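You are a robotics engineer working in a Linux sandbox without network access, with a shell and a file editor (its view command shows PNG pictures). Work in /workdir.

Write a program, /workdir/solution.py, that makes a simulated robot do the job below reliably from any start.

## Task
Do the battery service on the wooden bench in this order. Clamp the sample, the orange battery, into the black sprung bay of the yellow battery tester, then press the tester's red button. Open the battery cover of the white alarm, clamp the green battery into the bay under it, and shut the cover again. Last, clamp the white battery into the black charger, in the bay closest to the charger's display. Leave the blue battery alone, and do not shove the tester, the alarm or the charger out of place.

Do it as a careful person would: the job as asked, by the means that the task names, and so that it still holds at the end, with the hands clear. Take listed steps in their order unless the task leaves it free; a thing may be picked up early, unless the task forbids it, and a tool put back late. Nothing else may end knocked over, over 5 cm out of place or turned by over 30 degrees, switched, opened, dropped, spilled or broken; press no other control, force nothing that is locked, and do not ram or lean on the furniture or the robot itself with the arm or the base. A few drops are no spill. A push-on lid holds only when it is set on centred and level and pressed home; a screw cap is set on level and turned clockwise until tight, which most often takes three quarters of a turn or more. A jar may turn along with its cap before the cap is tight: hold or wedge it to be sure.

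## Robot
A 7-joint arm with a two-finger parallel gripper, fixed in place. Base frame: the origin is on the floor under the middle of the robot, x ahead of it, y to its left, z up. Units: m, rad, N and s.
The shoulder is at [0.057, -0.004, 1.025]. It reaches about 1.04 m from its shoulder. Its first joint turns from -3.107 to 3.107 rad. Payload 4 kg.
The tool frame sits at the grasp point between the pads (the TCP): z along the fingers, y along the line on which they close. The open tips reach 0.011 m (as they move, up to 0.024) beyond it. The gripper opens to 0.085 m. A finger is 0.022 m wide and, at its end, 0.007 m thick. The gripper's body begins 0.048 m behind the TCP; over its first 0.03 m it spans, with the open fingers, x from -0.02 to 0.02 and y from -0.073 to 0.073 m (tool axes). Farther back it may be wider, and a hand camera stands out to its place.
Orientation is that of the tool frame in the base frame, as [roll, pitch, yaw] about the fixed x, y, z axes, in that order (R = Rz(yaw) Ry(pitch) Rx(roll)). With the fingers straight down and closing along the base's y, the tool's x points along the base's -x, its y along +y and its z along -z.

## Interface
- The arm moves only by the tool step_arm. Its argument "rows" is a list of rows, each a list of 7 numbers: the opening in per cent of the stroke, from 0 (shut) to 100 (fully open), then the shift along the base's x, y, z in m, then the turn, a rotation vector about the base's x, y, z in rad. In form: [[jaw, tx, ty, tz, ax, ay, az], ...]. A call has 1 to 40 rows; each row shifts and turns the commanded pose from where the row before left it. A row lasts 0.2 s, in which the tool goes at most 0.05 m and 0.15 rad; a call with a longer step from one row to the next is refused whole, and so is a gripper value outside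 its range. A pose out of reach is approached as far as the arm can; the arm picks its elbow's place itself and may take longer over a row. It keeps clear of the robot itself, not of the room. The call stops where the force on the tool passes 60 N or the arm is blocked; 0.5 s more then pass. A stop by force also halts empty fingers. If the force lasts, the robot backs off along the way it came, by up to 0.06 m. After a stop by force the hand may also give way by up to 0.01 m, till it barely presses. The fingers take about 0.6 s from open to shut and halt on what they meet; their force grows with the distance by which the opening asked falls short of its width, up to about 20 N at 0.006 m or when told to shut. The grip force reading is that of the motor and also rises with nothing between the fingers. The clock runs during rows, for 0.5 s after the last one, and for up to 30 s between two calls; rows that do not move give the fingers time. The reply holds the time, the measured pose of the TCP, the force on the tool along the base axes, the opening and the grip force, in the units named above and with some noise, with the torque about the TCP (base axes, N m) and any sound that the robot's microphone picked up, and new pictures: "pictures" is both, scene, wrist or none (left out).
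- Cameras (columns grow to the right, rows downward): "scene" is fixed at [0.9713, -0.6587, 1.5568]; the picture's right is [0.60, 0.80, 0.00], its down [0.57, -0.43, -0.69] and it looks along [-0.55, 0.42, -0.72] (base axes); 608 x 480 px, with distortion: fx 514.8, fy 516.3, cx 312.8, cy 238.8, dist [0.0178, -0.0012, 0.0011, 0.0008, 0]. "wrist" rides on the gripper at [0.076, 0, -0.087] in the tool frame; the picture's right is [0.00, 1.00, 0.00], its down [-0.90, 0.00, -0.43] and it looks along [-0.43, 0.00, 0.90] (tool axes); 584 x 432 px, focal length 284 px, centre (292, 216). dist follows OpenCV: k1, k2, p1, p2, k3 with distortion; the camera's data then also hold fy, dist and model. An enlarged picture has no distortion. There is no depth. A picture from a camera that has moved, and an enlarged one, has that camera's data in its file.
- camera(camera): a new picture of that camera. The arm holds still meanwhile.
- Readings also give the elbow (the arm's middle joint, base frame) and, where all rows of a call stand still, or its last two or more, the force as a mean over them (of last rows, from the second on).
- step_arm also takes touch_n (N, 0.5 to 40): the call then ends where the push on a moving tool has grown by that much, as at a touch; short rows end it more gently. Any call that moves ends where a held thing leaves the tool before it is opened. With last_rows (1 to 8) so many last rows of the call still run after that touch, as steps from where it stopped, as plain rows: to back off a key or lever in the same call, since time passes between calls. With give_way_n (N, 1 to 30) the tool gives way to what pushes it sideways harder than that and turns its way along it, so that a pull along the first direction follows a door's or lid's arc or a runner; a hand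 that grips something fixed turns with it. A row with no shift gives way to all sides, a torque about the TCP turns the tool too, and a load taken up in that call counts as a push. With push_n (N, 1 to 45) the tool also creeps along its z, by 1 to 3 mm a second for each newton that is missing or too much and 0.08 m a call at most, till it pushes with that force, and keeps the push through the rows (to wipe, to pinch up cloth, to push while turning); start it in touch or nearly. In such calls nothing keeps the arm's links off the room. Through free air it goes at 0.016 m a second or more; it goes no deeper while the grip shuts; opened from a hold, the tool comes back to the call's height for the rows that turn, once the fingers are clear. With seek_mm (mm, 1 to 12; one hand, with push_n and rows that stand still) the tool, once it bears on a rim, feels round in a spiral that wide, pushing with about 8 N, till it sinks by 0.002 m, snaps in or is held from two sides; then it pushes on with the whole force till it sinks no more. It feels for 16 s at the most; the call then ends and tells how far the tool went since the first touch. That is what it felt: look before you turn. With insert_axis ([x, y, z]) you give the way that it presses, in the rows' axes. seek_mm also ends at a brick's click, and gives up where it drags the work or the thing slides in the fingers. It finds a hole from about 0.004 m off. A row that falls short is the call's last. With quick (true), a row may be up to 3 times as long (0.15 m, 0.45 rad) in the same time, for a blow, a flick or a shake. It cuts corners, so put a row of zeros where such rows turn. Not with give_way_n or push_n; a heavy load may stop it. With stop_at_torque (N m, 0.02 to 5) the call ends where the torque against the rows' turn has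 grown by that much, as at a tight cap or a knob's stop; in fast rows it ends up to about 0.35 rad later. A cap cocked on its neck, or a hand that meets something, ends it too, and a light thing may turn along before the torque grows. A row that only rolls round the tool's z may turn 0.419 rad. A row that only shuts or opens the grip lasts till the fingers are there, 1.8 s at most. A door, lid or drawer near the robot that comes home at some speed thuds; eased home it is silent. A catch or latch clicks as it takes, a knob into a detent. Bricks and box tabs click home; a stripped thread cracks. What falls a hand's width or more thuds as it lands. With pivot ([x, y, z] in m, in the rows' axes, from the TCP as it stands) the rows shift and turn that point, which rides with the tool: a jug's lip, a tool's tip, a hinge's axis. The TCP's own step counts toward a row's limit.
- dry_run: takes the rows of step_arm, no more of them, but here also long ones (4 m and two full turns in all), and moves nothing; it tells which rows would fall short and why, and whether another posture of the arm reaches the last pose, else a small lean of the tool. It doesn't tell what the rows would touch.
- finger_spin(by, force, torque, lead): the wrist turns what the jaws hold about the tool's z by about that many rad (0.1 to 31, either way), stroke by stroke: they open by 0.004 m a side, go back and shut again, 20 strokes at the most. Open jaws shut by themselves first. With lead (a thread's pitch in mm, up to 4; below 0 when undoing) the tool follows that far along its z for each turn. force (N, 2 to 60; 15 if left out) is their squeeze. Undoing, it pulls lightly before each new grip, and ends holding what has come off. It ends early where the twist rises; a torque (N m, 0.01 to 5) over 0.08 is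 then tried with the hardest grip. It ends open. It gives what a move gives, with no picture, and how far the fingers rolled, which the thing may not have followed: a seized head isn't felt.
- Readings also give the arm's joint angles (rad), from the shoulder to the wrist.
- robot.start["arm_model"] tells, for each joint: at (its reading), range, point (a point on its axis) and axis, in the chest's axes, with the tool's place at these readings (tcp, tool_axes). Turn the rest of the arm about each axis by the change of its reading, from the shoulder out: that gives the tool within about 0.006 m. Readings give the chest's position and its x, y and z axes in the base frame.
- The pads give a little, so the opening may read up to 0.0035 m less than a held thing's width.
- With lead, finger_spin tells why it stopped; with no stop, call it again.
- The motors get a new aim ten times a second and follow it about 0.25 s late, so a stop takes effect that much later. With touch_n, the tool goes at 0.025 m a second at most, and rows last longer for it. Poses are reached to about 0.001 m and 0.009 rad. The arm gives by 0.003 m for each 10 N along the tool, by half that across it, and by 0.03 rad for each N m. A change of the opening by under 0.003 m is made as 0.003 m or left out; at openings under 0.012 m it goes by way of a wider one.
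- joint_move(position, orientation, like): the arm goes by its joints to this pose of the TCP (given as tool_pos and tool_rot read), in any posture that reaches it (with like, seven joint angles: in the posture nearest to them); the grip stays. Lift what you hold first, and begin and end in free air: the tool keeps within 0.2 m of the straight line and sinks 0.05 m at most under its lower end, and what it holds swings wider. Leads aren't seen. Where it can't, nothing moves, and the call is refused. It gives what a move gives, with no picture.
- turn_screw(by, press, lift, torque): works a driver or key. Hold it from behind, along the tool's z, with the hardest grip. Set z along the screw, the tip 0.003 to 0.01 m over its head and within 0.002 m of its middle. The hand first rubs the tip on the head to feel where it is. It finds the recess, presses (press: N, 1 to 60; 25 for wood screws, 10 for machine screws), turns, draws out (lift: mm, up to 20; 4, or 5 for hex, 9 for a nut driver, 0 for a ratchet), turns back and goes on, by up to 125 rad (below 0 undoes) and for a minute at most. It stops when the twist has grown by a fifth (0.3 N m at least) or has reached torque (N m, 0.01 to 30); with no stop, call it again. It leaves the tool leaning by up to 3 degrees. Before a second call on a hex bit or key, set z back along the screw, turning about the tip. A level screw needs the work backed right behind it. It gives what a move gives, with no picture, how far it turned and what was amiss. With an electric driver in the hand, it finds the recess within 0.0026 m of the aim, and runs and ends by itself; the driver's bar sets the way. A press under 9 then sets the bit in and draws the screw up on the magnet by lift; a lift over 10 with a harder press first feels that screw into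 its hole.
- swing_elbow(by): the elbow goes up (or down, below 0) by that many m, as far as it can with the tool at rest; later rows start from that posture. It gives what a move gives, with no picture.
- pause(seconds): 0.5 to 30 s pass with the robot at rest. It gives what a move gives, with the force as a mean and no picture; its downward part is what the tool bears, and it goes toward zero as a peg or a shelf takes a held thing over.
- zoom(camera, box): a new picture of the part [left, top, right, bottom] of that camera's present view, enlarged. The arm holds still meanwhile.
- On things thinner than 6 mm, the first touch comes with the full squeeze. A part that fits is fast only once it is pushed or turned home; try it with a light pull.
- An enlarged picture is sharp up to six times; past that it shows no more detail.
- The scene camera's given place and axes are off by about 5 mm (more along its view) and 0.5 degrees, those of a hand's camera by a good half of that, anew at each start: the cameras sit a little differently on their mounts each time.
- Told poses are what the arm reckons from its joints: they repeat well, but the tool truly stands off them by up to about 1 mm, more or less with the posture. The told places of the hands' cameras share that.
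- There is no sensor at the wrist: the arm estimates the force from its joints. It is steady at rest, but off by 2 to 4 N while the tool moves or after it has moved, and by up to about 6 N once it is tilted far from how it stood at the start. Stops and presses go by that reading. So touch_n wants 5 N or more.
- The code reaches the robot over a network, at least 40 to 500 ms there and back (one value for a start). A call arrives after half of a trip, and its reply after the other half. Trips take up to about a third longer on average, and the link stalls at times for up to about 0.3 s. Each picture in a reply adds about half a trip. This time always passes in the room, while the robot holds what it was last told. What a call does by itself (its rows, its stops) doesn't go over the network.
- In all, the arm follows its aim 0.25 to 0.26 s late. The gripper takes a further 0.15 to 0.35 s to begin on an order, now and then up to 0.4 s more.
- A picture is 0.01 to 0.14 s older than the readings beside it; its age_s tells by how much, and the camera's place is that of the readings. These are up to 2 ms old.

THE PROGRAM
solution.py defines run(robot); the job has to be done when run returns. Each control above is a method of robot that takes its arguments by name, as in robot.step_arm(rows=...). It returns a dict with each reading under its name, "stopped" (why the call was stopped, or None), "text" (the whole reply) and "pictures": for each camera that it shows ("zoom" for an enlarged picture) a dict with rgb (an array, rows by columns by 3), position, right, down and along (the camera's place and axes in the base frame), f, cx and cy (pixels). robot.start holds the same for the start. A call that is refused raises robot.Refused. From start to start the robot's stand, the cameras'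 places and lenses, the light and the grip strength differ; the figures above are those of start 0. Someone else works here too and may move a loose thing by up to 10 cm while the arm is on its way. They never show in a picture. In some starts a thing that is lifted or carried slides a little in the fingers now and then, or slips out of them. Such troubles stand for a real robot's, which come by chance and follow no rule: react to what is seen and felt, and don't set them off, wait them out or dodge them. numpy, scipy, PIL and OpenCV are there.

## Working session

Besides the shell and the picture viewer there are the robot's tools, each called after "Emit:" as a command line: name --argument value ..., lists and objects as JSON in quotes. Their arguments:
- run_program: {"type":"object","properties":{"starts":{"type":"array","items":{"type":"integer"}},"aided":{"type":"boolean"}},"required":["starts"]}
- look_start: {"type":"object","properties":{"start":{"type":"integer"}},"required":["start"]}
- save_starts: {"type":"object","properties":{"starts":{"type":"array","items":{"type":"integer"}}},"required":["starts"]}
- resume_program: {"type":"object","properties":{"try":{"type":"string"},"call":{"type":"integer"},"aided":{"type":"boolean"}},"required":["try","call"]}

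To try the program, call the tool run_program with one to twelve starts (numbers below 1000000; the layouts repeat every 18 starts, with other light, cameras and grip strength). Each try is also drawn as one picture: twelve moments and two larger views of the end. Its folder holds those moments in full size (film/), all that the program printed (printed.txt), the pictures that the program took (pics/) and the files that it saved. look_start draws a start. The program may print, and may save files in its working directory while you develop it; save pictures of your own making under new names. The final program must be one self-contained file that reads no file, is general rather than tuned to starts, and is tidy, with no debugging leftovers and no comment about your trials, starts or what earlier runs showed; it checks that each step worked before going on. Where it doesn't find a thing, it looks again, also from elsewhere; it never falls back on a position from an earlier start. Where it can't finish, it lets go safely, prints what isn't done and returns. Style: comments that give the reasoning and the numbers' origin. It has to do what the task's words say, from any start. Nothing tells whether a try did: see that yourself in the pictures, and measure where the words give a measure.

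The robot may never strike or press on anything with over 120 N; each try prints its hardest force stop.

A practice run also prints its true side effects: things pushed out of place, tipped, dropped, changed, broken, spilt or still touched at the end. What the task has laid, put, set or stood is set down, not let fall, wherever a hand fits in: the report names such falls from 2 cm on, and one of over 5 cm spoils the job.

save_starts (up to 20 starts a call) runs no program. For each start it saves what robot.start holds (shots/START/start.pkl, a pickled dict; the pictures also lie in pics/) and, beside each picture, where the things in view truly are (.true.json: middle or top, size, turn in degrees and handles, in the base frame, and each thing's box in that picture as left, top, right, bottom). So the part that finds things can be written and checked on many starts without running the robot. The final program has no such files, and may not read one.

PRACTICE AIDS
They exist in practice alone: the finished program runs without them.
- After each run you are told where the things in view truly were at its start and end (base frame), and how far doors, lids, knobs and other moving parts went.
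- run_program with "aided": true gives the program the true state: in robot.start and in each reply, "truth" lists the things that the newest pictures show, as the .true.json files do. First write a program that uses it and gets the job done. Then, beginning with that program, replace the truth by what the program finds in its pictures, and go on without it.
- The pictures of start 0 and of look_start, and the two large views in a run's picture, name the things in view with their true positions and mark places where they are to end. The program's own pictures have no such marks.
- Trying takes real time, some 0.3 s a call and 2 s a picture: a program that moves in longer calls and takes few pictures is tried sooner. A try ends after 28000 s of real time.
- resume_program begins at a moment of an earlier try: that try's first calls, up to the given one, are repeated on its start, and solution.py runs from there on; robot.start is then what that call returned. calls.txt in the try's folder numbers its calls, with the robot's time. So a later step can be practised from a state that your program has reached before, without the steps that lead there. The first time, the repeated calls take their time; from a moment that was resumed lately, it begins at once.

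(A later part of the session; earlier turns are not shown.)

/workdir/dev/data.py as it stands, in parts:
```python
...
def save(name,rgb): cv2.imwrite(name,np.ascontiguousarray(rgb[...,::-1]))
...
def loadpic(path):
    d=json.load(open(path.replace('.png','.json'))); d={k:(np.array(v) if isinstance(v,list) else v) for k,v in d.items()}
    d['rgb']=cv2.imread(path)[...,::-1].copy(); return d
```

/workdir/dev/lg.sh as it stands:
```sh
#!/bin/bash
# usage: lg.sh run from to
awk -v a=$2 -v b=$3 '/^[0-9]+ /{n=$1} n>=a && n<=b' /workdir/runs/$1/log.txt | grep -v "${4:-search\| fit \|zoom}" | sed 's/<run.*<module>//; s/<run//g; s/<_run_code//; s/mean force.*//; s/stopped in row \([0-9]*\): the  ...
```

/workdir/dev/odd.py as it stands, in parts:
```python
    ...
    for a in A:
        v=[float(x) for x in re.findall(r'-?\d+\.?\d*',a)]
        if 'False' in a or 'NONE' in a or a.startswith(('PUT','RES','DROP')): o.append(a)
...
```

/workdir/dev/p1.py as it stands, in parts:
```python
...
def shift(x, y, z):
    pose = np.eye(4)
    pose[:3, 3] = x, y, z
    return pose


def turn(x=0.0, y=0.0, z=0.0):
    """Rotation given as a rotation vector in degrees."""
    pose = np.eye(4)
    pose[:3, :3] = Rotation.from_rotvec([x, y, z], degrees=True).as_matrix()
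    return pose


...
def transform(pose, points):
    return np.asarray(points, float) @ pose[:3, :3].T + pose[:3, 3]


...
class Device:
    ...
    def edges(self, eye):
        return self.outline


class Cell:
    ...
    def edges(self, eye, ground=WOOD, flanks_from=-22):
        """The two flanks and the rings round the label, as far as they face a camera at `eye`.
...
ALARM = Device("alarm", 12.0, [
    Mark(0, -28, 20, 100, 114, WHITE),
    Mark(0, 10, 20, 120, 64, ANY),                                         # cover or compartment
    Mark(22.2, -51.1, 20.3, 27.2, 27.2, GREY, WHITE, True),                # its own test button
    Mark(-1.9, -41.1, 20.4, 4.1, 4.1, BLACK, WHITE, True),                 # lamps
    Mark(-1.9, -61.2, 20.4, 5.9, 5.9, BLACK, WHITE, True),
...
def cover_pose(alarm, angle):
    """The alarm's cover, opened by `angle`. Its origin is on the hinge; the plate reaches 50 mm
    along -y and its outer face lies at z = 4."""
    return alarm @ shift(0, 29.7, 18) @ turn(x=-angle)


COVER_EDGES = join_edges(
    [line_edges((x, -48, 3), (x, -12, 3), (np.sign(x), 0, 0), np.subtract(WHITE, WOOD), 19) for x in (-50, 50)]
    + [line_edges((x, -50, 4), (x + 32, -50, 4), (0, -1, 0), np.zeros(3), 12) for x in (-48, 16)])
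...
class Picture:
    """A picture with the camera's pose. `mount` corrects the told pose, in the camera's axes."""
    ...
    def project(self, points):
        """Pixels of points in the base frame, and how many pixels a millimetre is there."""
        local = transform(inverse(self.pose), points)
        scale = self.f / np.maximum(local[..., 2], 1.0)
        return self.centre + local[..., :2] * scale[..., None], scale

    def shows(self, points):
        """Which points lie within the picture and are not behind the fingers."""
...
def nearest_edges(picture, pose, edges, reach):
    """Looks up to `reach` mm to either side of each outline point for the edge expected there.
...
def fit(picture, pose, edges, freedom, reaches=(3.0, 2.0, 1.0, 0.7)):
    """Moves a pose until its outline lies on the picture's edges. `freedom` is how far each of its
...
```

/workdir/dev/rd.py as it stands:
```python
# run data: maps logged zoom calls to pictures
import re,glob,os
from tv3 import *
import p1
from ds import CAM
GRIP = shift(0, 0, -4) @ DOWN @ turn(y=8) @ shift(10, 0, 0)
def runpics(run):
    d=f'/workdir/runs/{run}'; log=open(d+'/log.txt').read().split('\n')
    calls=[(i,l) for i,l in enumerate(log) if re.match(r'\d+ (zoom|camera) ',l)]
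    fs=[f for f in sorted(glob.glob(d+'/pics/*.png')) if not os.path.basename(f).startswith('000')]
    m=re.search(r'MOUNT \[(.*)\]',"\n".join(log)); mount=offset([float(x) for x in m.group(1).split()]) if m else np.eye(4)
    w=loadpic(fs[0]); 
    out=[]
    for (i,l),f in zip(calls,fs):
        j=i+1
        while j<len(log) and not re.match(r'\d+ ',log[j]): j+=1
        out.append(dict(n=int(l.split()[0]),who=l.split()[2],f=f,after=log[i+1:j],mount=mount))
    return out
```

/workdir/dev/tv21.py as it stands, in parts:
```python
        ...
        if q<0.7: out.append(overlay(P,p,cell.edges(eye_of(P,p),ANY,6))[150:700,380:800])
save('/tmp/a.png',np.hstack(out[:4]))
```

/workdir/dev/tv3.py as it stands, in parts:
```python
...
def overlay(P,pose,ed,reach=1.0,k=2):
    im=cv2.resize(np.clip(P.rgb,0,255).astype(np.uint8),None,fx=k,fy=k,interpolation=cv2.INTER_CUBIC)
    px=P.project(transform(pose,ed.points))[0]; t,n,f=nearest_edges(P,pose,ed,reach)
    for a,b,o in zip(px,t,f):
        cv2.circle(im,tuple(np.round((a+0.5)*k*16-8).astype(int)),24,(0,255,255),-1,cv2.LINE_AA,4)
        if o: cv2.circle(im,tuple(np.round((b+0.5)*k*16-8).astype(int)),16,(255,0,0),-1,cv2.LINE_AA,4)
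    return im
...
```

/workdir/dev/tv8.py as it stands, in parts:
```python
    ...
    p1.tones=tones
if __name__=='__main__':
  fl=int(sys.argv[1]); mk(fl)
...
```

```bash
cd /workdir/dev && cat > tv23.py <<'EOF'
from rd import *
import sys
def supports(P,alarm):
    out=[]
    for a in range(-2,110):
        pose=cover_pose(alarm,a); t,_,f=nearest_edges(P,pose,COVER_EDGES,1.5); px,sc=P.project(transform(pose,COVER_EDGES.points))
        f&=P.shows(transform(pose,COVER_EDGES.points)); out.append(np.mean(f*np.exp(-(np.linalg.norm(t-px,axis=1)/sc)**2)))
    return np.array(out)
def looks(run):
    A=runpics(run)
    for i,r in enumerate(A):
        if not r['who'].startswith('zoom<look_at_cover'): continue
        F=[[float(x) for x in re.findall(r'-?\d+\.?\d*',l)] for l in A[i-1]['after'] if ' fit ' in l]; v=max(F,key=lambda v:v[-1])
        P0=Picture(loadpic(A[i-1]['f']),r['mount']); alarm,q=fit(P0,shift(*v[:3])@turn(z=v[3]),ALARM.edges(0),(3,3,0,0,0,3))
        yield r,Picture(loadpic(r['f']),r['mount']),alarm
if __name__=='__main__':
    out=[]
    for r,P,alarm in looks('022_start250014'):
        s=supports(P,alarm); a=int(np.argmax(s))-2; o=s.copy(); o[max(0,a+2-8):a+2+9]=0
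        print(r['n'],[x for x in r['after'] if '@cover' in x],a,s.max().round(2),'second',int(np.argmax(o))-2,o.max().round(2))
        out.append(cv2.resize(overlay(P,cover_pose(alarm,a),COVER_EDGES,1.5),None,fx=.45,fy=.45,interpolation=cv2.INTER_AREA))
    save('/tmp/a.png',np.vstack([np.hstack(out[:3]),np.hstack(out[4:7])]))
EOF
python tv23.py; ./lg.sh 022_start250014 92 125 | grep -v settle | cut -c1-110
```

```text
94 ['@cover 0'] -1 0.95 second 28 0.32
105 ['@cover 39'] 45 0.73 second 34 0.3
112 ['@cover -2'] 100 0.51 second -2 0.33
124 ['@cover 100'] 100 0.44 second -2 0.3
172 ['@cover 100'] 100 0.47 second -2 0.32
179 ['@cover 11'] 12 0.89 second 21 0.34
187 ['@cover 0'] -1 0.94 second 27 0.31
92 travel<find<look_at_cover t189 [ 360.6 -495.7 956.1] F [0.3 1.8 0.1] w0.0 
@cover 0
95 grip<lift_cover<open_cover t191 [ 361. -495.5 956. ] F [ 0.5 1.8 -0.1] w36.0 
96 lift_cover<open_cover t194 [ 379.3 -513.1 928.9] F [-0.7 0.4 2.3] w36.0 
98 lift_cover<open_cover t197 [ 378.9 -514.1 893.7] F [-1.3 0.3 2.7] w36.0 
99 grip<lift_cover<open_cover t198 [ 379. -514.1 893.7] F [-1.3 0.4 2.5] w24.1 
100 lift_cover<open_cover t204 [ 394.7 -528.9 919.7] F [-1. 1. -0.6] w24.1 
101 grip<lift_cover<open_cover t205 [ 394.8 -528.9 919.7] F [-0.9 1. 0.2] w36.4 
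102 rise<_r t206 [ 394.3 -529.1 945. ] F [-0.3 -0.5 -0.8] w36.4 
103 travel<find<look_at_cover t207 [ 361.3 -494.7 956.2] F [-0.3 -0.3 -0.3] w36.4 
@cover 39
106 grip<push_cover<open_cover t209 [ 361.3 -495.4 956.5] F [-0.8 -0.2 -0.9] w0.0 
107 push_cover<open_cover t213 [ 358.4 -492.2 917.6] F [-0.9 -0.3 2.6] w0.0 
108 push_cover<open_cover t218 [ 410.7 -545.6 912.8] F [-2.9 1.9 1.9] w0.0 
109 push_cover<open_cover t219 [ 389.5 -523.8 938. ] F [-0.1 -0.4 1.7] w0.0 
110 travel<find<look_at_cover t222 [ 361.9 -494.9 957.3] F [-1.5 -1.1 0.7] w0.0 
@cover -2
113 grip<lift_cover<open_cover t224 [ 362.3 -496.2 956.5] F [-2.1 -0.4 0.5] w36.0 
114 lift_cover<open_cover t226 [ 380.1 -513.8 930.4] F [-1.4 1.2 1.6] w36.0 
118 lift_cover<open_cover t231 [ 379.4 -514.4 894. ] F [-0.7 1.1 3.2] w36.0 
119 grip<lift_cover<open_cover t232 [ 379.5 -514.4 894.1] F [-0.7 1. 3.4] w0.0 
120 grip<lift_cover<open_cover t233 [ 379.5 -514.4 894.1] F [-0.7 0.9 3.3] w36.0 
121 rise<_r t234 [ 379.7 -514.3 919.2] F [-2.2 0. 1.6] w36.0 
122 travel<find<look_at_cover t238 [ 363.3 -496.5 956.4] F [-0.7 0.5 0.5] w36.0 
@cover 100
125 travel<find<pick t243 [ 264.2 -356.7 901.8] F [-0.2 0.1 1.9] w36.0 
```

View /tmp/a.png

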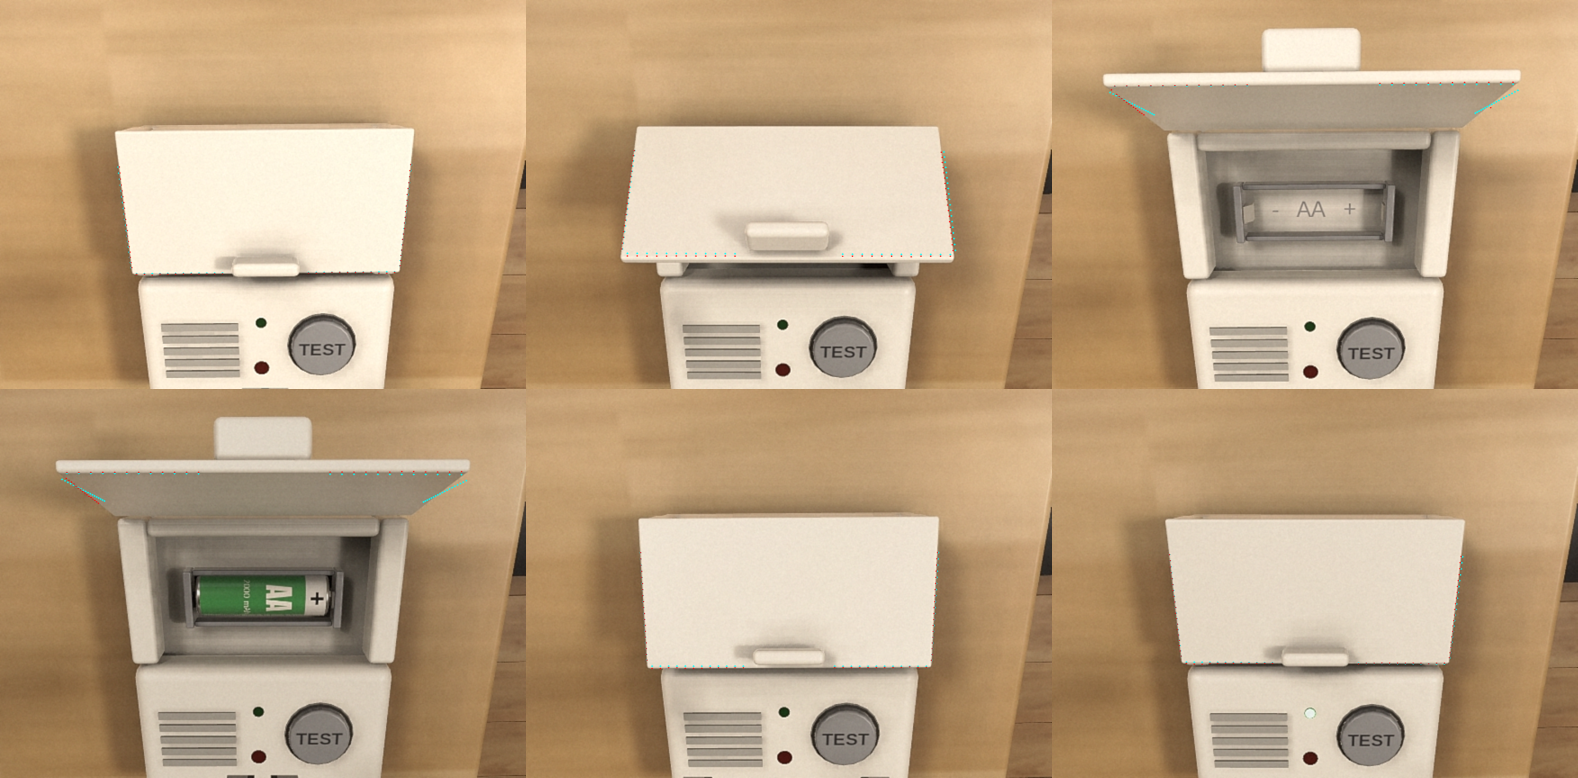

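```bash
cd /workdir/dev; ls; cat build.sh; wc -l p1.py p2.py p3.py; cat p1.py
```

```text
al.py
avg.py
avg2.py
ba.pkl
ba.py
brief.sh
build.sh
cal.pkl
data.py
dbg.py
ds.py
ex1.py
ex2.py
lg.sh
lib0.py
mont.py
mv.py
odd.py
ortho0.py
p1.py
p2.py
p2_old.py
p3.py
p3_old.py
rd.py
t1.py
t2.py
tv1.py
tv10.py
tv11.py
tv12.py
tv13.py
tv2.py
tv20.py
tv21.py
tv22.py
tv23.py
tv3.py
tv4.py
tv5.py
tv6.py
tv7.py
tv8.py
tv9.py
#!/bin/bash
# usage: build.sh extra files...
cd /workdir/dev; cat p1.py p2.py $(ls p3.py 2>/dev/null) "$@" > ../solution.py; python -m py_compile ../solution.py && wc -l ../solution.py
  421 p1.py
  298 p2.py
  359 p3.py
 1078 total
"""Battery service: orange cell into the tester, green into the alarm, white into the charger.

Everything is found with the hand camera. A coarse template search tells roughly where a thing
is; an edge fit in an enlarged picture then gives its pose to a few tenths of a millimetre.

Lengths are in mm and angles in degrees; only the calls to the robot use m and rad.
A pose is a 4 x 4 matrix that maps a thing's own axes into the robot's base frame.
"""
import re
from collections import namedtuple

import cv2
import numpy as np
from scipy.optimize import least_squares
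from scipy.spatial.transform import Rotation


class Trouble(Exception):
    """A step cannot be finished; the text says why."""


# ------------------------------------------------------------------------------ geometry

def shift(x, y, z):
    pose = np.eye(4)
    pose[:3, 3] = x, y, z
    return pose


def turn(x=0.0, y=0.0, z=0.0):
    """Rotation given as a rotation vector in degrees."""
    pose = np.eye(4)
    pose[:3, :3] = Rotation.from_rotvec([x, y, z], degrees=True).as_matrix()
    return pose


def offset(six):
    """Small change of a pose: three shifts and three turns."""
    return shift(*six[:3]) @ turn(*six[3:])


def inverse(pose):
    return np.linalg.inv(pose)


def place(pose):
    return pose[:3, 3].copy()


def transform(pose, points):
    return np.asarray(points, float) @ pose[:3, :3].T + pose[:3, 3]


def heading(pose):
    """Direction of the pose's x axis on the bench."""
    return np.degrees(np.arctan2(pose[1, 0], pose[0, 0]))


def wrap(angle):
    return (angle + 180.0) % 360.0 - 180.0


def alike(pose, other, distance=15.0):
    """Whether two poses on the bench are about the same."""
    return np.linalg.norm(place(pose) - place(other)) < distance and abs(wrap(heading(pose) - heading(other))) < 20


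DOWN = turn(x=180)  # makes a tool frame, z down, from a frame with z up


# ------------------------------------------------------------------------------ the things

# Colours as the cameras show them in middling light. Only contrasts are ever compared,
# so brightness and colour cast matter little.
WOOD, WHITE, GREY, DARK, BLACK = (165, 128, 82), (208, 195, 168), (120, 112, 98), (62, 57, 47), (30, 28, 22)
YELLOW, RED, LCD = (188, 135, 22), (155, 35, 35), (148, 149, 116)
ORANGE, GREEN, BLUE = (200, 98, 28), (72, 125, 58), (50, 80, 150)
ANY = (np.nan,) * 3  # for places whose look changes during the job

# A flat patch of colour on a thing: centre, size and shape. `around` is the colour beside it
# where its outline is crisp enough to measure with, else None.
Mark = namedtuple("Mark", "x y z width depth colour around round", defaults=(None, False))

# Sample points on outlines, each with its outward normal, its tangent and the colour step
# (inside minus outside) that is expected there; a step of zero stands for "any contrast".
Edges = namedtuple("Edges", "points normals tangents steps")


def join_edges(parts):
    return Edges(*(np.concatenate(field) for field in zip(*parts)))


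def line_edges(start, end, normal, step, count):
    along = np.subtract(end, start, dtype=float)
    points = start + np.linspace(0, 1, count)[:, None] * along
    return Edges(points, *(np.tile(np.asarray(v, float), (count, 1))
                           for v in (normal, along / np.linalg.norm(along), step)))


def mark_edges(mark):
    """A mark's outline, sampled about every 2 mm and leaving out the corners."""
    centre, step = np.array(mark[:3], float), np.subtract(mark.colour, mark.around)
    if mark.round:
        angle = np.linspace(0, 2 * np.pi, max(12, int(1.5 * mark.width)), endpoint=False)
        out = np.c_[np.cos(angle), np.sin(angle), 0 * angle]
        return Edges(centre + out * mark.width / 2, out, np.cross([0, 0, 1], out), np.tile(step, (len(out), 1)))
    half, sides = np.array([mark.width / 2, mark.depth / 2, 0]), []
    for normal in np.array([[1, 0, 0], [0, 1, 0], [-1, 0, 0], [0, -1, 0]]):
        middle, span = centre + normal * half, 0.8 * half * np.cross([0, 0, 1], normal)
        sides.append(line_edges(middle - span, middle + span, normal, step, max(2, int(np.linalg.norm(span)))))
    return join_edges(sides)


class Device:
    """Tester, alarm or charger. Its origin is the middle of the floor of the bay to be filled,
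    x points to the bay's plus contact and z up; the controls lie towards -y."""

    def __init__(self, name, height, marks, lines=(), rim=7.0):
        self.name, self.marks = name, marks
        self.height = height  # of the origin over the bench
        self.rim = rim        # how much bench round it belongs to its template
        self.outline = join_edges([mark_edges(m) for m in marks if m.around] + list(lines))
        self.middle = np.array(marks[0][:3], float)
        self.size = np.hypot(marks[0].width, marks[0].depth)

    def edges(self, eye):
        return self.outline


class Cell:
    """An AA cell. Its origin is its middle, x points to its plus end."""

    RADIUS, LENGTH = 7.2, 50.2
    LABEL_START, BAND_START, LABEL_END = -23.3, 15.4, 22.9  # the pale band is at the plus end
    height, rim, middle, size = RADIUS, 7.0, np.zeros(3), 60.0

    def __init__(self, name, colour):
        self.name, self.colour = name, colour
        ink = BLACK if colour != GREEN else WHITE
        self.marks = [Mark(0, 0, 0, 49, 14.4, colour), Mark(20, 0, 0, 8, 14.4, WHITE),
                      Mark(7, 0, 0, 8, 9, tuple(np.add(colour, ink) / 2))]

    def edges(self, eye, ground=WOOD, flanks_from=-22):
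        """The two flanks and the rings round the label, as far as they face a camera at `eye`.
        `ground` is the colour behind the cell."""
        axis = np.array([1.0, 0, 0])
        front = np.array([0, eye[1], eye[2]]) / np.hypot(eye[1], eye[2])
        side = np.cross(axis, front)
        parts = []
        for out in (side, -side):
            for start, end, colour in ((flanks_from, 14, self.colour), (17, 22, WHITE)):
                step = np.nan_to_num(np.subtract(colour, ground))
                parts.append(line_edges(start * axis + self.RADIUS * out, end * axis + self.RADIUS * out,
                                        out, step, (end - start) // 2 + 1))
        angle = np.radians(np.linspace(-50, 50, 11))[:, None]
        ring = np.cos(angle) * front + np.sin(angle) * side
        rings = [(self.LABEL_START, -1, np.nan_to_num(np.subtract(self.colour, ground))),
                 (self.LABEL_END, 1, np.subtract(WHITE, GREY))]
        if self.colour != WHITE:
            rings.append((self.BAND_START, 1, np.subtract(self.colour, WHITE)))
        for x, sign, step in rings:
            parts.append(Edges(x * axis + self.RADIUS * ring, np.tile(sign * axis, (11, 1)),
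                               np.cross(axis, ring), np.tile(step, (11, 1))))
        return join_edges(parts)

    def has_label(self, picture, pose):
        """The cells are all of one shape: of the hues that may lie there, this one's must fit best."""
        x, y = np.meshgrid(np.linspace(-20, -4, 9), np.linspace(-3, 3, 5))
        hue = np.median(tones(picture.colours(transform(pose, np.stack([x, y, 6 + 0 * x], -1)))), (0, 1))[1:]
        return self.colour == min((ORANGE, GREEN, WHITE, BLUE, WOOD, YELLOW),
                                  key=lambda colour: np.linalg.norm(tones(colour)[1:] - hue))


# The sizes below were measured in rectified close-ups. The first mark is the body.
TESTER_BUTTON = Mark(26.1, -38.2, 4.0, 17.3, 17.3, RED, None, True)
TESTER = Device("tester", 16.0, [
    Mark(0, -20.8, 0, 83, 74, YELLOW),
    Mark(0, 0, 8, 58, 20, BLACK), Mark(0, 0, 8, 53, 17, ANY),              # bay
    Mark(-14.0, -38.2, 0.5, 48.1, 22.0, BLACK, YELLOW),                    # display frame
    Mark(-14.0, -38.2, 0.5, 44.1, 18.1, LCD, BLACK),
    Mark(26.1, -38.2, 0.0, 21.1, 21.1, DARK, YELLOW, True),                # ring round the button
    TESTER_BUTTON,
], [line_edges((x, -8, 11), (x, 8, 11), (np.sign(x), 0, 0), np.subtract(BLACK, YELLOW), 8)
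    for x in (-29.2, 29.2)])                                               # end walls of the bay
ALARM = Device("alarm", 12.0, [
    Mark(0, -28, 20, 100, 114, WHITE),
    Mark(0, 10, 20, 120, 64, ANY),                                         # cover or compartment
    Mark(22.2, -51.1, 20.3, 27.2, 27.2, GREY, WHITE, True),                # its own test button
    Mark(-1.9, -41.1, 20.4, 4.1, 4.1, BLACK, WHITE, True),                 # lamps
    Mark(-1.9, -61.2, 20.4, 5.9, 5.9, BLACK, WHITE, True),
    Mark(-26.0, -53.3, 20.5, 30.6, 24.2, (150, 140, 120), WHITE),          # the vent bars as one block
])
CHARGER = Device("charger", 20.0, [
    Mark(0, 4.2, 0, 80, 108, DARK),
    Mark(0, 0, 4, 58, 28, ANY), Mark(0, 36, 4, 58, 24, BLACK),             # the two bays
    Mark(0, -32.05, 0.5, 64, 22, BLACK),                                   # display frame
    Mark(0, -32.05, 0.5, 60.2, 18.1, LCD, BLACK),
    Mark(-14.15, -27.4, 0.5, 11.7, 5.4, BLACK, LCD),                       # its two bars
    Mark(14.15, -27.4, 0.5, 11.7, 5.4, BLACK, LCD),
], rim=-2.0)  # seen at a slant, its dark sides would blur the outline
ORANGE_CELL, GREEN_CELL = Cell("orange battery", ORANGE), Cell("green battery", GREEN)
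WHITE_CELL = Cell("white battery", WHITE)


def cover_pose(alarm, angle):
    """The alarm's cover, opened by `angle`. Its origin is on the hinge; the plate reaches 50 mm
    along -y and its outer face lies at z = 4."""
    return alarm @ shift(0, 29.7, 18) @ turn(x=-angle)


COVER_EDGES = join_edges(
    [line_edges((x, -48, 3), (x, -12, 3), (np.sign(x), 0, 0), np.subtract(WHITE, WOOD), 19) for x in (-50, 50)]
    + [line_edges((x, -50, 4), (x + 32, -50, 4), (0, -1, 0), np.zeros(3), 12) for x in (-48, 16)])


# ------------------------------------------------------------------------------ pictures

class Picture:
    """A picture with the camera's pose. `mount` corrects the told pose, in the camera's axes."""

    def __init__(self, data, mount=np.eye(4)):
        self.hand = None  # the fingertips' pose and their opening, where they hide part of the view
        self.rgb = np.asarray(data["rgb"], np.float32)
        self.told = shift(*np.multiply(data["position"], 1000))
        axes = np.array([data["right"], data["down"], data["along"]], float).T
        self.told[:3, :3] = Rotation.from_matrix(axes).as_matrix()
        self.pose = self.told @ mount
        self.f, self.centre = data["f"], np.array([data["cx"], data["cy"]]) - 0.5
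        smooth = cv2.GaussianBlur(self.rgb, (0, 0), 0.8)
        self.slopes = [cv2.Sobel(smooth, -1, dx, 1 - dx) / 8 for dx in (1, 0)]

    def project(self, points):
        """Pixels of points in the base frame, and how many pixels a millimetre is there."""
        local = transform(inverse(self.pose), points)
        scale = self.f / np.maximum(local[..., 2], 1.0)
        return self.centre + local[..., :2] * scale[..., None], scale

    def shows(self, points):
        """Which points lie within the picture and are not behind the fingers."""
        pixels = self.project(points)[0]
        shown = ((pixels >= 3) & (pixels <= np.array(self.rgb.shape[1::-1]) - 4)).all(-1)
        if self.hand is not None:
            # Where the line of sight crosses the plane of the fingers' near sides, each covers a
            # wedge that starts at its tip and widens with the linkage; the palm begins 65 mm back.
            tips, opening = self.hand
            eye = transform(inverse(tips), place(self.pose))
            sight = transform(inverse(tips), points) - eye
            crossing = eye + sight * ((eye[0] - 13) / np.maximum(-sight[..., :1], 1e-6))
            back, aside = -crossing[..., 2], abs(crossing[..., 1])
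            before = back < 13 * (opening / 85) ** 2 - 1  # the tips draw back as they open
            between = (aside < opening / 2 * np.maximum(0.66, 1 - back / 120) - 3) & (back < 65)
            shown &= before | between | (aside > opening / 2 + 11 + 0.8 * back)
        return shown

    def colours(self, points):
        return sample(self.rgb, self.project(points)[0])


def sample(image, pixels):
    """The image at a two-dimensional array of pixel positions."""
    pixels = pixels.astype(np.float32)
    return cv2.remap(image, pixels[..., 0], pixels[..., 1], cv2.INTER_LINEAR, borderMode=cv2.BORDER_REPLICATE)


def tones(rgb):
    """Log brightness and two log colour ratios; light and colour cast only add constants to them.
    Brightness counts half, because shadows change it."""
    red, green, blue = np.moveaxis(np.log(np.asarray(rgb, np.float32) + 50), -1, 0)
    return np.stack([0.5 * green, red - green, blue - green], -1)


def template(thing, pixel):
    """The thing from above with a rim of bench, `pixel` mm to a pixel, centred on its middle."""
    body = thing.marks[0]
    half = np.ceil((np.array([body.width, body.depth]) / 2 + thing.rim) / pixel).astype(int)
    x, y = np.meshgrid(*((np.arange(4 * (2 * n + 1)) - 4 * n - 1.5) * pixel / 4 for n in half))
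    image = np.full(x.shape + (3,), WOOD, np.float32)
    for mark in thing.marks:
        u, v = (x + body.x - mark.x) / mark.width, (y + body.y - mark.y) / mark.depth
        image[(np.hypot(u, v) if mark.round else np.maximum(abs(u), abs(v))) < 0.5] = mark.colour
    return tones(cv2.resize(image, tuple(2 * half + 1), interpolation=cv2.INTER_AREA))


def search(thing, picture, bench, centre, radius, headings=range(0, 360, 10), count=1):
    """The likeliest poses of a thing that stands on the bench within `radius` of `centre`,
    as (likeness, pose). Likeness is 1 for the template's own pattern at its own contrast."""
    pixel = thing.size / (70 if radius < 100 else 35)
    pattern = template(thing, pixel)
    weights = np.isfinite(pattern[..., 0]) / np.float32(np.isfinite(pattern[..., 0]).sum())
    pattern = np.nan_to_num(pattern - np.nanmean(pattern, (0, 1)))
    contrast = (weights * (pattern ** 2).sum(-1)).sum()
    half = int((radius + thing.size / 2) / pixel) + 8
    level = bench + thing.height + thing.middle[2]
    x, y = np.meshgrid(*[np.arange(-2 * half, 2 * half + 1) * pixel / 2] * 2)
    plane = np.stack([x + centre[0], y + centre[1], level + 0 * x], -1)
    (pixels, scale), seen = picture.project(plane), picture.shows(plane)
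    if not seen.any():
        return []
    blur = max(0.3, 0.3 * pixel * np.median(scale[seen]))
    ground = tones(sample(cv2.GaussianBlur(picture.rgb, (0, 0), blur), pixels))
    ground = np.where(seen[..., None], ground - np.median(ground[seen], 0), 0)[::2, ::2].astype(np.float32)

    top, top_heading = np.full(ground.shape[:2], -1, np.float32), np.zeros(ground.shape[:2])
    size = ground.shape[1::-1]
    for angle in headings:
        spin = cv2.getRotationMatrix2D((half, half), angle, 1)
        layers = cv2.split(cv2.warpAffine(ground, spin, size))
        common = sum(cv2.filter2D(layer, -1, weights * pattern[..., i]) for i, layer in enumerate(layers))
        spread = cv2.filter2D(sum(layer ** 2 for layer in layers), -1, weights) \
            - sum(cv2.filter2D(layer, -1, weights) ** 2 for layer in layers)
        likeness = 2 * common / (spread + contrast)
        likeness = cv2.warpAffine(likeness, spin, size, flags=cv2.INTER_LINEAR | cv2.WARP_INVERSE_MAP)
        top_heading[likeness > top] = angle
        top = np.maximum(top, likeness)

    x, y, found = x[::2, ::2], y[::2, ::2], []
    top[np.hypot(x, y) > radius] = -1
    for _ in range(count):
        peak = np.unravel_index(np.argmax(top), top.shape)
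        pose = shift(centre[0] + x[peak], centre[1] + y[peak], level) @ turn(z=top_heading[peak])
        found.append((float(top[peak]), pose @ shift(*-thing.middle)))
        top[np.hypot(x - x[peak], y - y[peak]) < thing.size / 2] = -1
    return found


def nearest_edges(picture, pose, edges, reach):
    """Looks up to `reach` mm to either side of each outline point for the edge expected there.
    Gives the pixels found, the edges' normals in the picture and whether each was found."""
    def pixels_at(points):
        return picture.project(transform(pose, points))

    pixels, scale = pixels_at(edges.points)
    along = pixels_at(edges.points + 0.1 * edges.tangents)[0] - pixels
    out = pixels_at(edges.points + 0.1 * edges.normals)[0] - pixels
    normals = np.c_[-along[:, 1], along[:, 0]] / np.linalg.norm(along, axis=1, keepdims=True)
    normals *= np.sign((normals * out).sum(1))[:, None]
    stations = np.linspace(-1, 1, 41)
    span = np.maximum(reach * scale, 2.0)[:, None] * normals
    probes = pixels[:, None] + stations[:, None] * span[:, None]
    slope = sum(sample(picture.slopes[i], probes) * normals[:, None, i, None] for i in (0, 1))
    size = np.linalg.norm(edges.steps, axis=1)[:, None]
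    strength = np.where(size > 0, -(slope * edges.steps[:, None]).sum(-1) / np.maximum(size, 1),
                        np.linalg.norm(slope, axis=-1))
    # Of the local peaks take the strongest, with a liking for near ones.
    left, middle, right = strength[:, :-2], strength[:, 1:-1], strength[:, 2:]
    peaks = np.where((middle >= left) & (middle > right), middle, 0)
    index = np.arange(len(pixels)), np.argmax(peaks * np.exp(-stations[1:-1] ** 2), 1)
    between = 0.5 * (left - right)[index] / np.minimum((left - 2 * middle + right)[index], -1e-6)
    station = stations[1:-1][index[1]] + np.clip(between, -0.5, 0.5) * (stations[1] - stations[0])
    found = peaks[index] > 4.0  # levels per pixel: wood grain and noise stay below this
    return pixels + station[:, None] * span, normals, found


def fit(picture, pose, edges, freedom, reaches=(3.0, 2.0, 1.0, 0.7)):
    """Moves a pose until its outline lies on the picture's edges. `freedom` is how far each of its
    three shifts and three turns may be off (0: fixed). Gives the pose and the share of the
    outline that was then found in place."""
    usable = picture.shows(transform(pose, edges.points))
    if usable.sum() < max(10, 0.4 * len(usable)):
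        return pose, 0.0
    edges = Edges(*(field[usable] for field in edges))
    freedom = np.asarray(freedom, float)
    free = freedom > 0
    amounts = np.zeros(free.sum())

    def moved(amounts):
        six = np.zeros(6)
        six[free] = amounts * freedom[free]
        return pose @ offset(six)

    def misses(amounts):
        pixels, scale = picture.project(transform(moved(amounts), edges.points))
        return ((pixels - targets) * normals).sum(1) / scale

    for reach in reaches:
        targets, normals, found = nearest_edges(picture, moved(amounts), edges, reach)
        if free.any():
            amounts = least_squares(lambda a: np.r_[misses(a) * found, 0.3 * a], amounts,
                                    loss="cauchy", f_scale=reach / 4, max_nfev=12).x
    tolerance = max(0.45, 0.9 / picture.project(place(pose))[1])
    return moved(amounts), float(np.mean(found & (abs(misses(amounts)) < tolerance)))


def best(fits):
    """Of several results of `fit`, the one with the greatest share."""
    return max(fits, key=lambda result: result[1], default=(None, 0.0))


def cover_angle(picture, alarm):
    """The opening angle at which the cover's outline lies best on the picture's edges."""
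    def support(angle):
        pose = cover_pose(alarm, angle)
        targets, _, found = nearest_edges(picture, pose, COVER_EDGES, 1.5)
        pixels, scale = picture.project(transform(pose, COVER_EDGES.points))
        found &= picture.shows(transform(pose, COVER_EDGES.points))
        return np.mean(found * np.exp(-(np.linalg.norm(targets - pixels, axis=1) / scale) ** 2))

    return max(range(-2, 110), key=support)


def eye_of(picture, pose):
    """The camera's place in a thing's own axes."""
    return transform(inverse(pose), place(picture.pose))


def mount_from(sightings):
    """The hand camera's mounting error and the true place of a point, from sightings
    (picture, point as measured in it) of that one point from several sides."""
    local = [transform(inverse(picture.pose), point) for picture, point in sightings]

    def misses(guess):
        mount, errors = offset(guess[:6]), [guess[:3] / 3.0, guess[3:6] / 0.3]  # the stated mounting error
        for (picture, _), seen in zip(sightings, local):
            # Across the line of sight a sighting is good to 0.3 mm; its depth, judged by size,
            # to 1 mm at a distance of 200 mm.
            point = transform(inverse(picture.told @ mount), guess[6:])
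            errors += [(point[:2] * seen[2] / point[2] - seen[:2]) / 0.3, [(point[2] - seen[2]) / (seen[2] / 200) ** 2]]
        return np.concatenate(errors)

    solved = least_squares(misses, np.r_[np.zeros(6), sightings[-1][1]], loss="soft_l1").x
    return offset(solved[:6]), solved[6:]
```

```bash
cd /workdir/dev; cat p2.py
```

```text
# ------------------------------------------------------------------------------ the arm

class Arm:
    """Moves the fingertips. Their frame is the tool frame, shifted to the ends of the fingers."""

    TO_TIPS = shift(0, 0, 24.5)   # nearly shut, the fingers end this far beyond the TCP
    STROKE = 85.0
    WRIST = 334.0                 # from the tips back to the wrist joint, by the arm model
    NEAREST, FARTHEST = 280.0, 720.0  # wrist to shoulder, inside the limits of the elbow

    def __init__(self, robot):
        self.robot = robot
        self.slipped = None  # the tips' pose at which a thing left them since they last opened or shut
        self.note(robot.start)
        self.asked = min(self.opening, self.STROKE)
        self.shoulder = 1000 * np.add(robot.start["chest position"], robot.start["arm_model"]["point"][1])

    def note(self, reply):
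        tool = shift(*np.multiply(reply["tool_pos"], 1000))
        tool[:3, :3] = Rotation.from_euler("xyz", reply["tool_rot"]).as_matrix()
        self.tips = tool @ self.TO_TIPS
        self.opening = 1000 * reply["gripper_width"]
        self.clicked = "click" in reply["text"]
        return reply

    def carrying(self):
        """Whether the fingers, told to shut, have stopped on something at least as thick as a cell."""
        return self.asked == 0 and self.opening > 11

    def bearing(self, pose):
        """Direction from the shoulder to a pose."""
        x, y, _ = place(pose) - self.shoulder
        return np.degrees(np.arctan2(y, x))

    def stretch(self, pose):
        return np.linalg.norm(transform(pose, (0, 0, -self.WRIST)) - self.shoulder)

    def lean(self, pose, about=None, axis=None):
        """The pose, turned no more than the arm's reach needs about a level axis through `about`."""
        about = place(pose) if about is None else about
        if axis is None:
            axis = turn(z=self.bearing(pose))[:3, 1]
        options = (shift(*about) @ turn(*(sign * angle * axis)) @ shift(*-about) @ pose
                   for angle in range(41) for sign in (1, -1))
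        return next((p for p in options if self.NEAREST <= self.stretch(p) <= self.FARTHEST), pose)

    def follow(self, poses, pace=30.0, touch=None, resumes=10):
        """Goes through the poses in straight lines, `pace` mm to a row at most. With `touch` it
        stops once the push has grown by so many N. Tells whether it got to the end."""
        rows, legs, last = [], [], self.tips
        for leg, pose in enumerate(poses):
            spin = Rotation.from_matrix(pose[:3, :3] @ last[:3, :3].T).as_rotvec()
            way = place(pose @ inverse(self.TO_TIPS)) - place(last @ inverse(self.TO_TIPS))
            count = int(max(1, np.ceil(np.linalg.norm(way) / pace), np.ceil(np.linalg.norm(spin) / 0.12)))
            rows += [[100 * self.asked / self.STROKE, *(way / count / 1000), *(spin / count)]] * count
            legs += [leg] * count
            last = pose
        options = {} if touch is None else {"touch_n": touch}
        for first in range(0, len(rows), 40):
            reply = self.note(self.robot.step_arm(rows=np.array(rows[first:first + 40]).tolist(), **options))
            lost = re.search(r"(?:row (\d+): )?the held thing left", reply["text"])
            if lost and self.asked > 0 and resumes:  # nothing was carried: both fingers only leaned on it
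                row = min(first + int(lost[1] or 40), len(rows)) - 1
                return self.follow(poses[legs[row]:], pace, touch, resumes - 1)
            if lost:
                self.slipped = self.tips
            if reply["stopped"] or "out of reach" in reply["text"]:
                return False
        return True

    def go(self, pose, **options):
        return self.follow([pose], **options)

    def rise(self, height, **options):
        return self.go(shift(0, 0, height) @ self.tips, **options)

    def settle(self, pose):
        """Friction in the joints leaves up to 1 mm after a move; this takes most of it out."""
        for _ in range(3):
            if not self.go(pose, touch=8.0):
                return False
            if np.linalg.norm(place(pose) - place(self.tips)) < 0.35:
                break
        return True

    def grip(self, opening):
        self.asked, self.slipped = opening, None
        self.note(self.robot.step_arm(rows=[[100 * opening / self.STROKE, 0, 0, 0, 0, 0, 0]]))

    def travel(self, goal, clear):
        """Goes to a pose on an arc round the shoulder, with the tips at least at the height `clear`.
        The hand turns so that its camera never passes the side towards the shoulder,
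        where the last joint has its stop."""
        start, end = (shift(0, 0, max(0, clear - pose[2, 3])) @ pose for pose in (self.tips, goal))
        outward = [wrap(heading(pose) - self.bearing(pose)) for pose in (start, end)]
        swing = wrap(self.bearing(end) - self.bearing(start))
        spin = swing + outward[1] - outward[0]
        tilt = Rotation.from_matrix((end @ inverse(turn(z=spin) @ start))[:3, :3]).as_rotvec(degrees=True)
        count = int(max(np.linalg.norm(place(end) - place(start)) / 25, (abs(spin) + np.linalg.norm(tilt)) / 6) + 1)
        arms = [transform(turn(z=-self.bearing(pose)), place(pose) - self.shoulder) for pose in (start, end)]
        path = []
        for part in np.linspace(0, 1, count + 1):
            pose = turn(*(part * tilt)) @ turn(z=part * spin) @ start
            pose[:3, 3] = self.shoulder + transform(turn(z=self.bearing(start) + part * swing),
                                                    arms[0] + part * (arms[1] - arms[0]))
            path.append(self.lean(pose))
        return self.follow(path + [goal], pace=15 if self.carrying() else 30)

    def unwind(self, poses):
        """Takes the plain posture, elbow up and wrist untwisted, at the first of these poses
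        that the joints find a way to."""
        for pose in poses:
            tool = pose @ inverse(self.TO_TIPS)
            try:
                self.note(self.robot.joint_move(
                    position=(place(tool) / 1000).tolist(),
                    orientation=Rotation.from_matrix(tool[:3, :3]).as_euler("xyz").tolist(),
                    like=[float(np.radians(self.bearing(pose))), 0.2, 0.0, 1.4, 0.0, 1.4, 0.0]))
                return True
            except self.robot.Refused:
                continue
        return False


# ------------------------------------------------------------------------------ finding things

class Eyes:
    """Keeps track of the bench's height and of where things were last seen."""

    LIKENESS, SHARE = 0.45, 0.65  # of the template and the outline; look-alikes stay under one of these

    def __init__(self, robot, arm):
        self.robot, self.arm = robot, arm
        self.wide = Picture(robot.camera(camera="wrist")["pictures"]["wrist"])
        self.camera = inverse(arm.tips) @ self.wide.told  # the camera on the hand, as told
        self.mount = np.eye(4)
        self.bench = None
        self.seen = {}

    def develop(self, data, hand=True):
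        """The told places of camera and tool disagree by a millimetre or two that does not turn with
        the hand. The arm is steered by the tool's readings, so the camera is placed from those."""
        picture = Picture(data)
        picture.told[:3, 3] += place(self.arm.tips) - place(picture.told @ inverse(self.camera))
        picture.pose = picture.told @ self.mount
        picture.hand = (self.arm.tips, self.arm.opening) if hand else None
        return picture

    def picture(self):
        return self.develop(self.robot.camera(camera="wrist")["pictures"]["wrist"])

    def zoom(self, point, span, hand=True):
        """An enlarged picture that shows at least `span` mm round a point."""
        self.wide.pose = self.arm.tips @ self.camera @ self.mount
        pixel, scale = self.wide.project(point)
        size = np.array(self.wide.rgb.shape[1::-1], float)
        half = size / 2 * np.clip(span * scale / size.min(), 1 / 6, 1)
        pixel = np.clip(pixel, half, size - half)
        reply = self.robot.zoom(camera="wrist", box=np.r_[pixel - half, pixel + half].tolist())
        return self.develop(reply["pictures"]["zoom"], hand)

    def identify(self, thing, picture, guess, radius=25.0, rise=0.0):
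        """The thing's exact pose if the picture shows it near `guess`, else None.
        `rise` is how far its height may differ from that of the guess."""
        bench = guess[2, 3] - thing.height
        starts = [pose for likeness, pose in search(thing, picture, bench, transform(guess, thing.middle), radius)
                  if likeness >= self.LIKENESS]
        # A device's outline is unmistakable by itself; a cell's might also fit the wrong way round.
        if isinstance(thing, Device) or any(alike(pose, guess) for pose in starts):
            starts.append(guess)
        pose, share = best(fit(picture, pose, thing.edges(eye_of(picture, pose)), (3, 3, rise, 0, 0, 5))
                           for pose in starts)
        if share < self.SHARE or isinstance(thing, Cell) and not thing.has_label(picture, pose):
            return None
        return pose

    def measure(self, thing, guess, hand=True):
        pose = self.identify(thing, self.zoom(transform(guess, thing.middle), thing.size + 25, hand), guess)
        if pose is not None:
            self.seen[thing] = pose
        return pose

    def expect(self, thing, pose):
        """Makes the next search for a thing begin on the bench under this pose."""
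        self.seen[thing] = shift(*pose[:2, 3], self.bench + thing.height) @ turn(z=heading(pose))

    def scan(self, thing, picture):
        """Looks for a thing anywhere in a wide picture just taken, and checks the likeliest
        places in enlarged ones."""
        height = picture.pose[2, 3] - self.bench
        centre = transform(picture.pose, (0, 0, height))
        for likeness, guess in search(thing, picture, self.bench, centre, 1.3 * height, count=3):
            if likeness >= self.LIKENESS and self.measure(thing, guess) is not None:
                return True
        return False

    def lookouts(self, interest):
        """Goes through poses high over the near and the far part of the arm's reach, each time
        to the one left that looks nearest to the point that `interest()` gives."""
        views = []
        for bearing in (0, -30, 30, -60, 60):
            ahead = shift(*self.arm.shoulder) @ turn(z=bearing)
            for radius, pitch, gaze in ((380, 25, 420), (470, 45, 650)):
                views.append((transform(ahead, (gaze, 0, 0)), ahead @ shift(radius, 0, 120) @ DOWN @ turn(y=pitch)))
        while views:
            _, pose = views.pop(np.argmin([np.linalg.norm((gaze - interest())[:2]) for gaze, _ in views]))
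            self.arm.travel(pose, pose[2, 3])
            yield self.picture()

    def find_bench(self):
        """Finds the tester, whose size in the picture tells the height of the bench."""
        for picture in self.lookouts(lambda: self.arm.shoulder + (420, 0, 0)):
            guesses = []
            for distance in np.geomspace(250, 750, 12):
                centre = transform(picture.pose, (0, 0, distance))
                guesses += search(TESTER, picture, picture.pose[2, 3] - distance, centre, 1.2 * distance,
                                  range(0, 360, 12))
            likeness, guess = max(guesses, key=lambda result: result[0])
            if likeness < self.LIKENESS:
                continue
            picture = self.zoom(transform(guess, TESTER.middle), TESTER.size + 50)
            sight = transform(guess, TESTER.middle) - place(picture.pose)
            for factor in (0, 0.03, -0.03, 0.06, -0.06):
                pose = self.identify(TESTER, picture, shift(*(factor * sight)) @ guess, rise=15)
                if pose is not None:
                    self.seen[TESTER], self.bench = pose, pose[2, 3] - TESTER.height
                    return picture, transform(pose, TESTER.middle)
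        raise Trouble("the tester was not found")

    def calibrate(self):
        """The camera sits some 3 mm off its told place, and a bay leaves a cell 1.3 mm of play.
        Looks at the tester from several sides and finds the mounting that makes the looks agree."""
        for _ in range(3):
            self.mount = np.eye(4)
            sightings = [self.find_bench()]
            tester = self.seen[TESTER]
            middle = transform(tester, TESTER.middle)
            for aside, pitch in ((0, 25), (-90, 0), (0, 0), (90, 0)):
                self.arm.travel(self.viewpoint(middle, self.arm.bearing(tester) + aside, 75, pitch), self.bench + 70)
                picture = self.zoom(middle, TESTER.size + 25)
                pose = self.identify(TESTER, picture, tester, rise=10)
                if pose is None:
                    break
                sightings.append((picture, transform(pose, TESTER.middle)))
            else:
                self.mount, middle = mount_from(sightings)
                spread = [np.linalg.norm(transform(p.told @ self.mount @ inverse(p.told), point) - middle)
                          for p, point in sightings[1:]]
                if max(spread) < 2.5:  # else the tester was moved meanwhile
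                    self.seen[TESTER] = shift(*(middle - transform(tester, TESTER.middle))) @ tester
                    self.bench = self.seen[TESTER][2, 3] - TESTER.height
                    return
        raise Trouble("the looks at the tester do not agree")

    def level(self, rise):
        """Takes over a felt correction of the bench's height. Pictures hardly tell that from the
        camera's height on the hand, so the two were misjudged together."""
        self.bench += rise
        self.seen = {thing: shift(0, 0, rise) @ pose for thing, pose in self.seen.items()}
        self.mount = inverse(self.camera) @ shift(0, 0, -rise) @ self.camera @ self.mount

    def viewpoint(self, point, direction, gap, pitch=0.0):
        """Tips `gap` mm over a point and 40 mm short of it, so that the fingers hide nothing."""
        pose = shift(*point) @ turn(z=direction) @ DOWN @ turn(y=pitch) @ shift(-40, 0, -gap)
        return self.arm.lean(pose, about=point)

    def survey(self, things):
        """Looks from one lookout after another until all these things have been seen: first where
        they were lost, or else round the things that are known."""
        lost = [self.seen.pop(thing) for thing in things if thing in self.seen]
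        for picture in self.lookouts(lambda: np.mean([place(p) for p in lost or self.seen.values()], axis=0)):
            things = [thing for thing in things if not self.scan(thing, picture)]
            if not things:
                return
        raise Trouble("not found: " + ", ".join(thing.name for thing in things))

    def find(self, thing, gap, clear, aside=0.0, point=None):
        """Goes to look at a thing from close by, along its x axis turned by `aside`, and gives its
        pose. It may have been moved, so the hand follows until it stands where it was expected.
        Glare can wash out a display; a second look is taken at another angle."""
        if thing not in self.seen:
            self.survey([thing])
        misses = 0
        for _ in range(10):
            guess = self.seen[thing]
            pitch = (0, 14, -12)[misses % 3]
            self.arm.travel(self.viewpoint(transform(guess, point or thing.middle), heading(guess) + aside,
                                           gap + abs(pitch), pitch), clear)
            pose = self.measure(thing, guess)
            if pose is None:
                misses += 1
                if not self.scan(thing, self.picture()) and misses % 3 == 0:
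                    self.survey([thing])
            elif alike(pose, guess):
                return pose
        raise Trouble(f"the {thing.name} is never where it was just seen")
```

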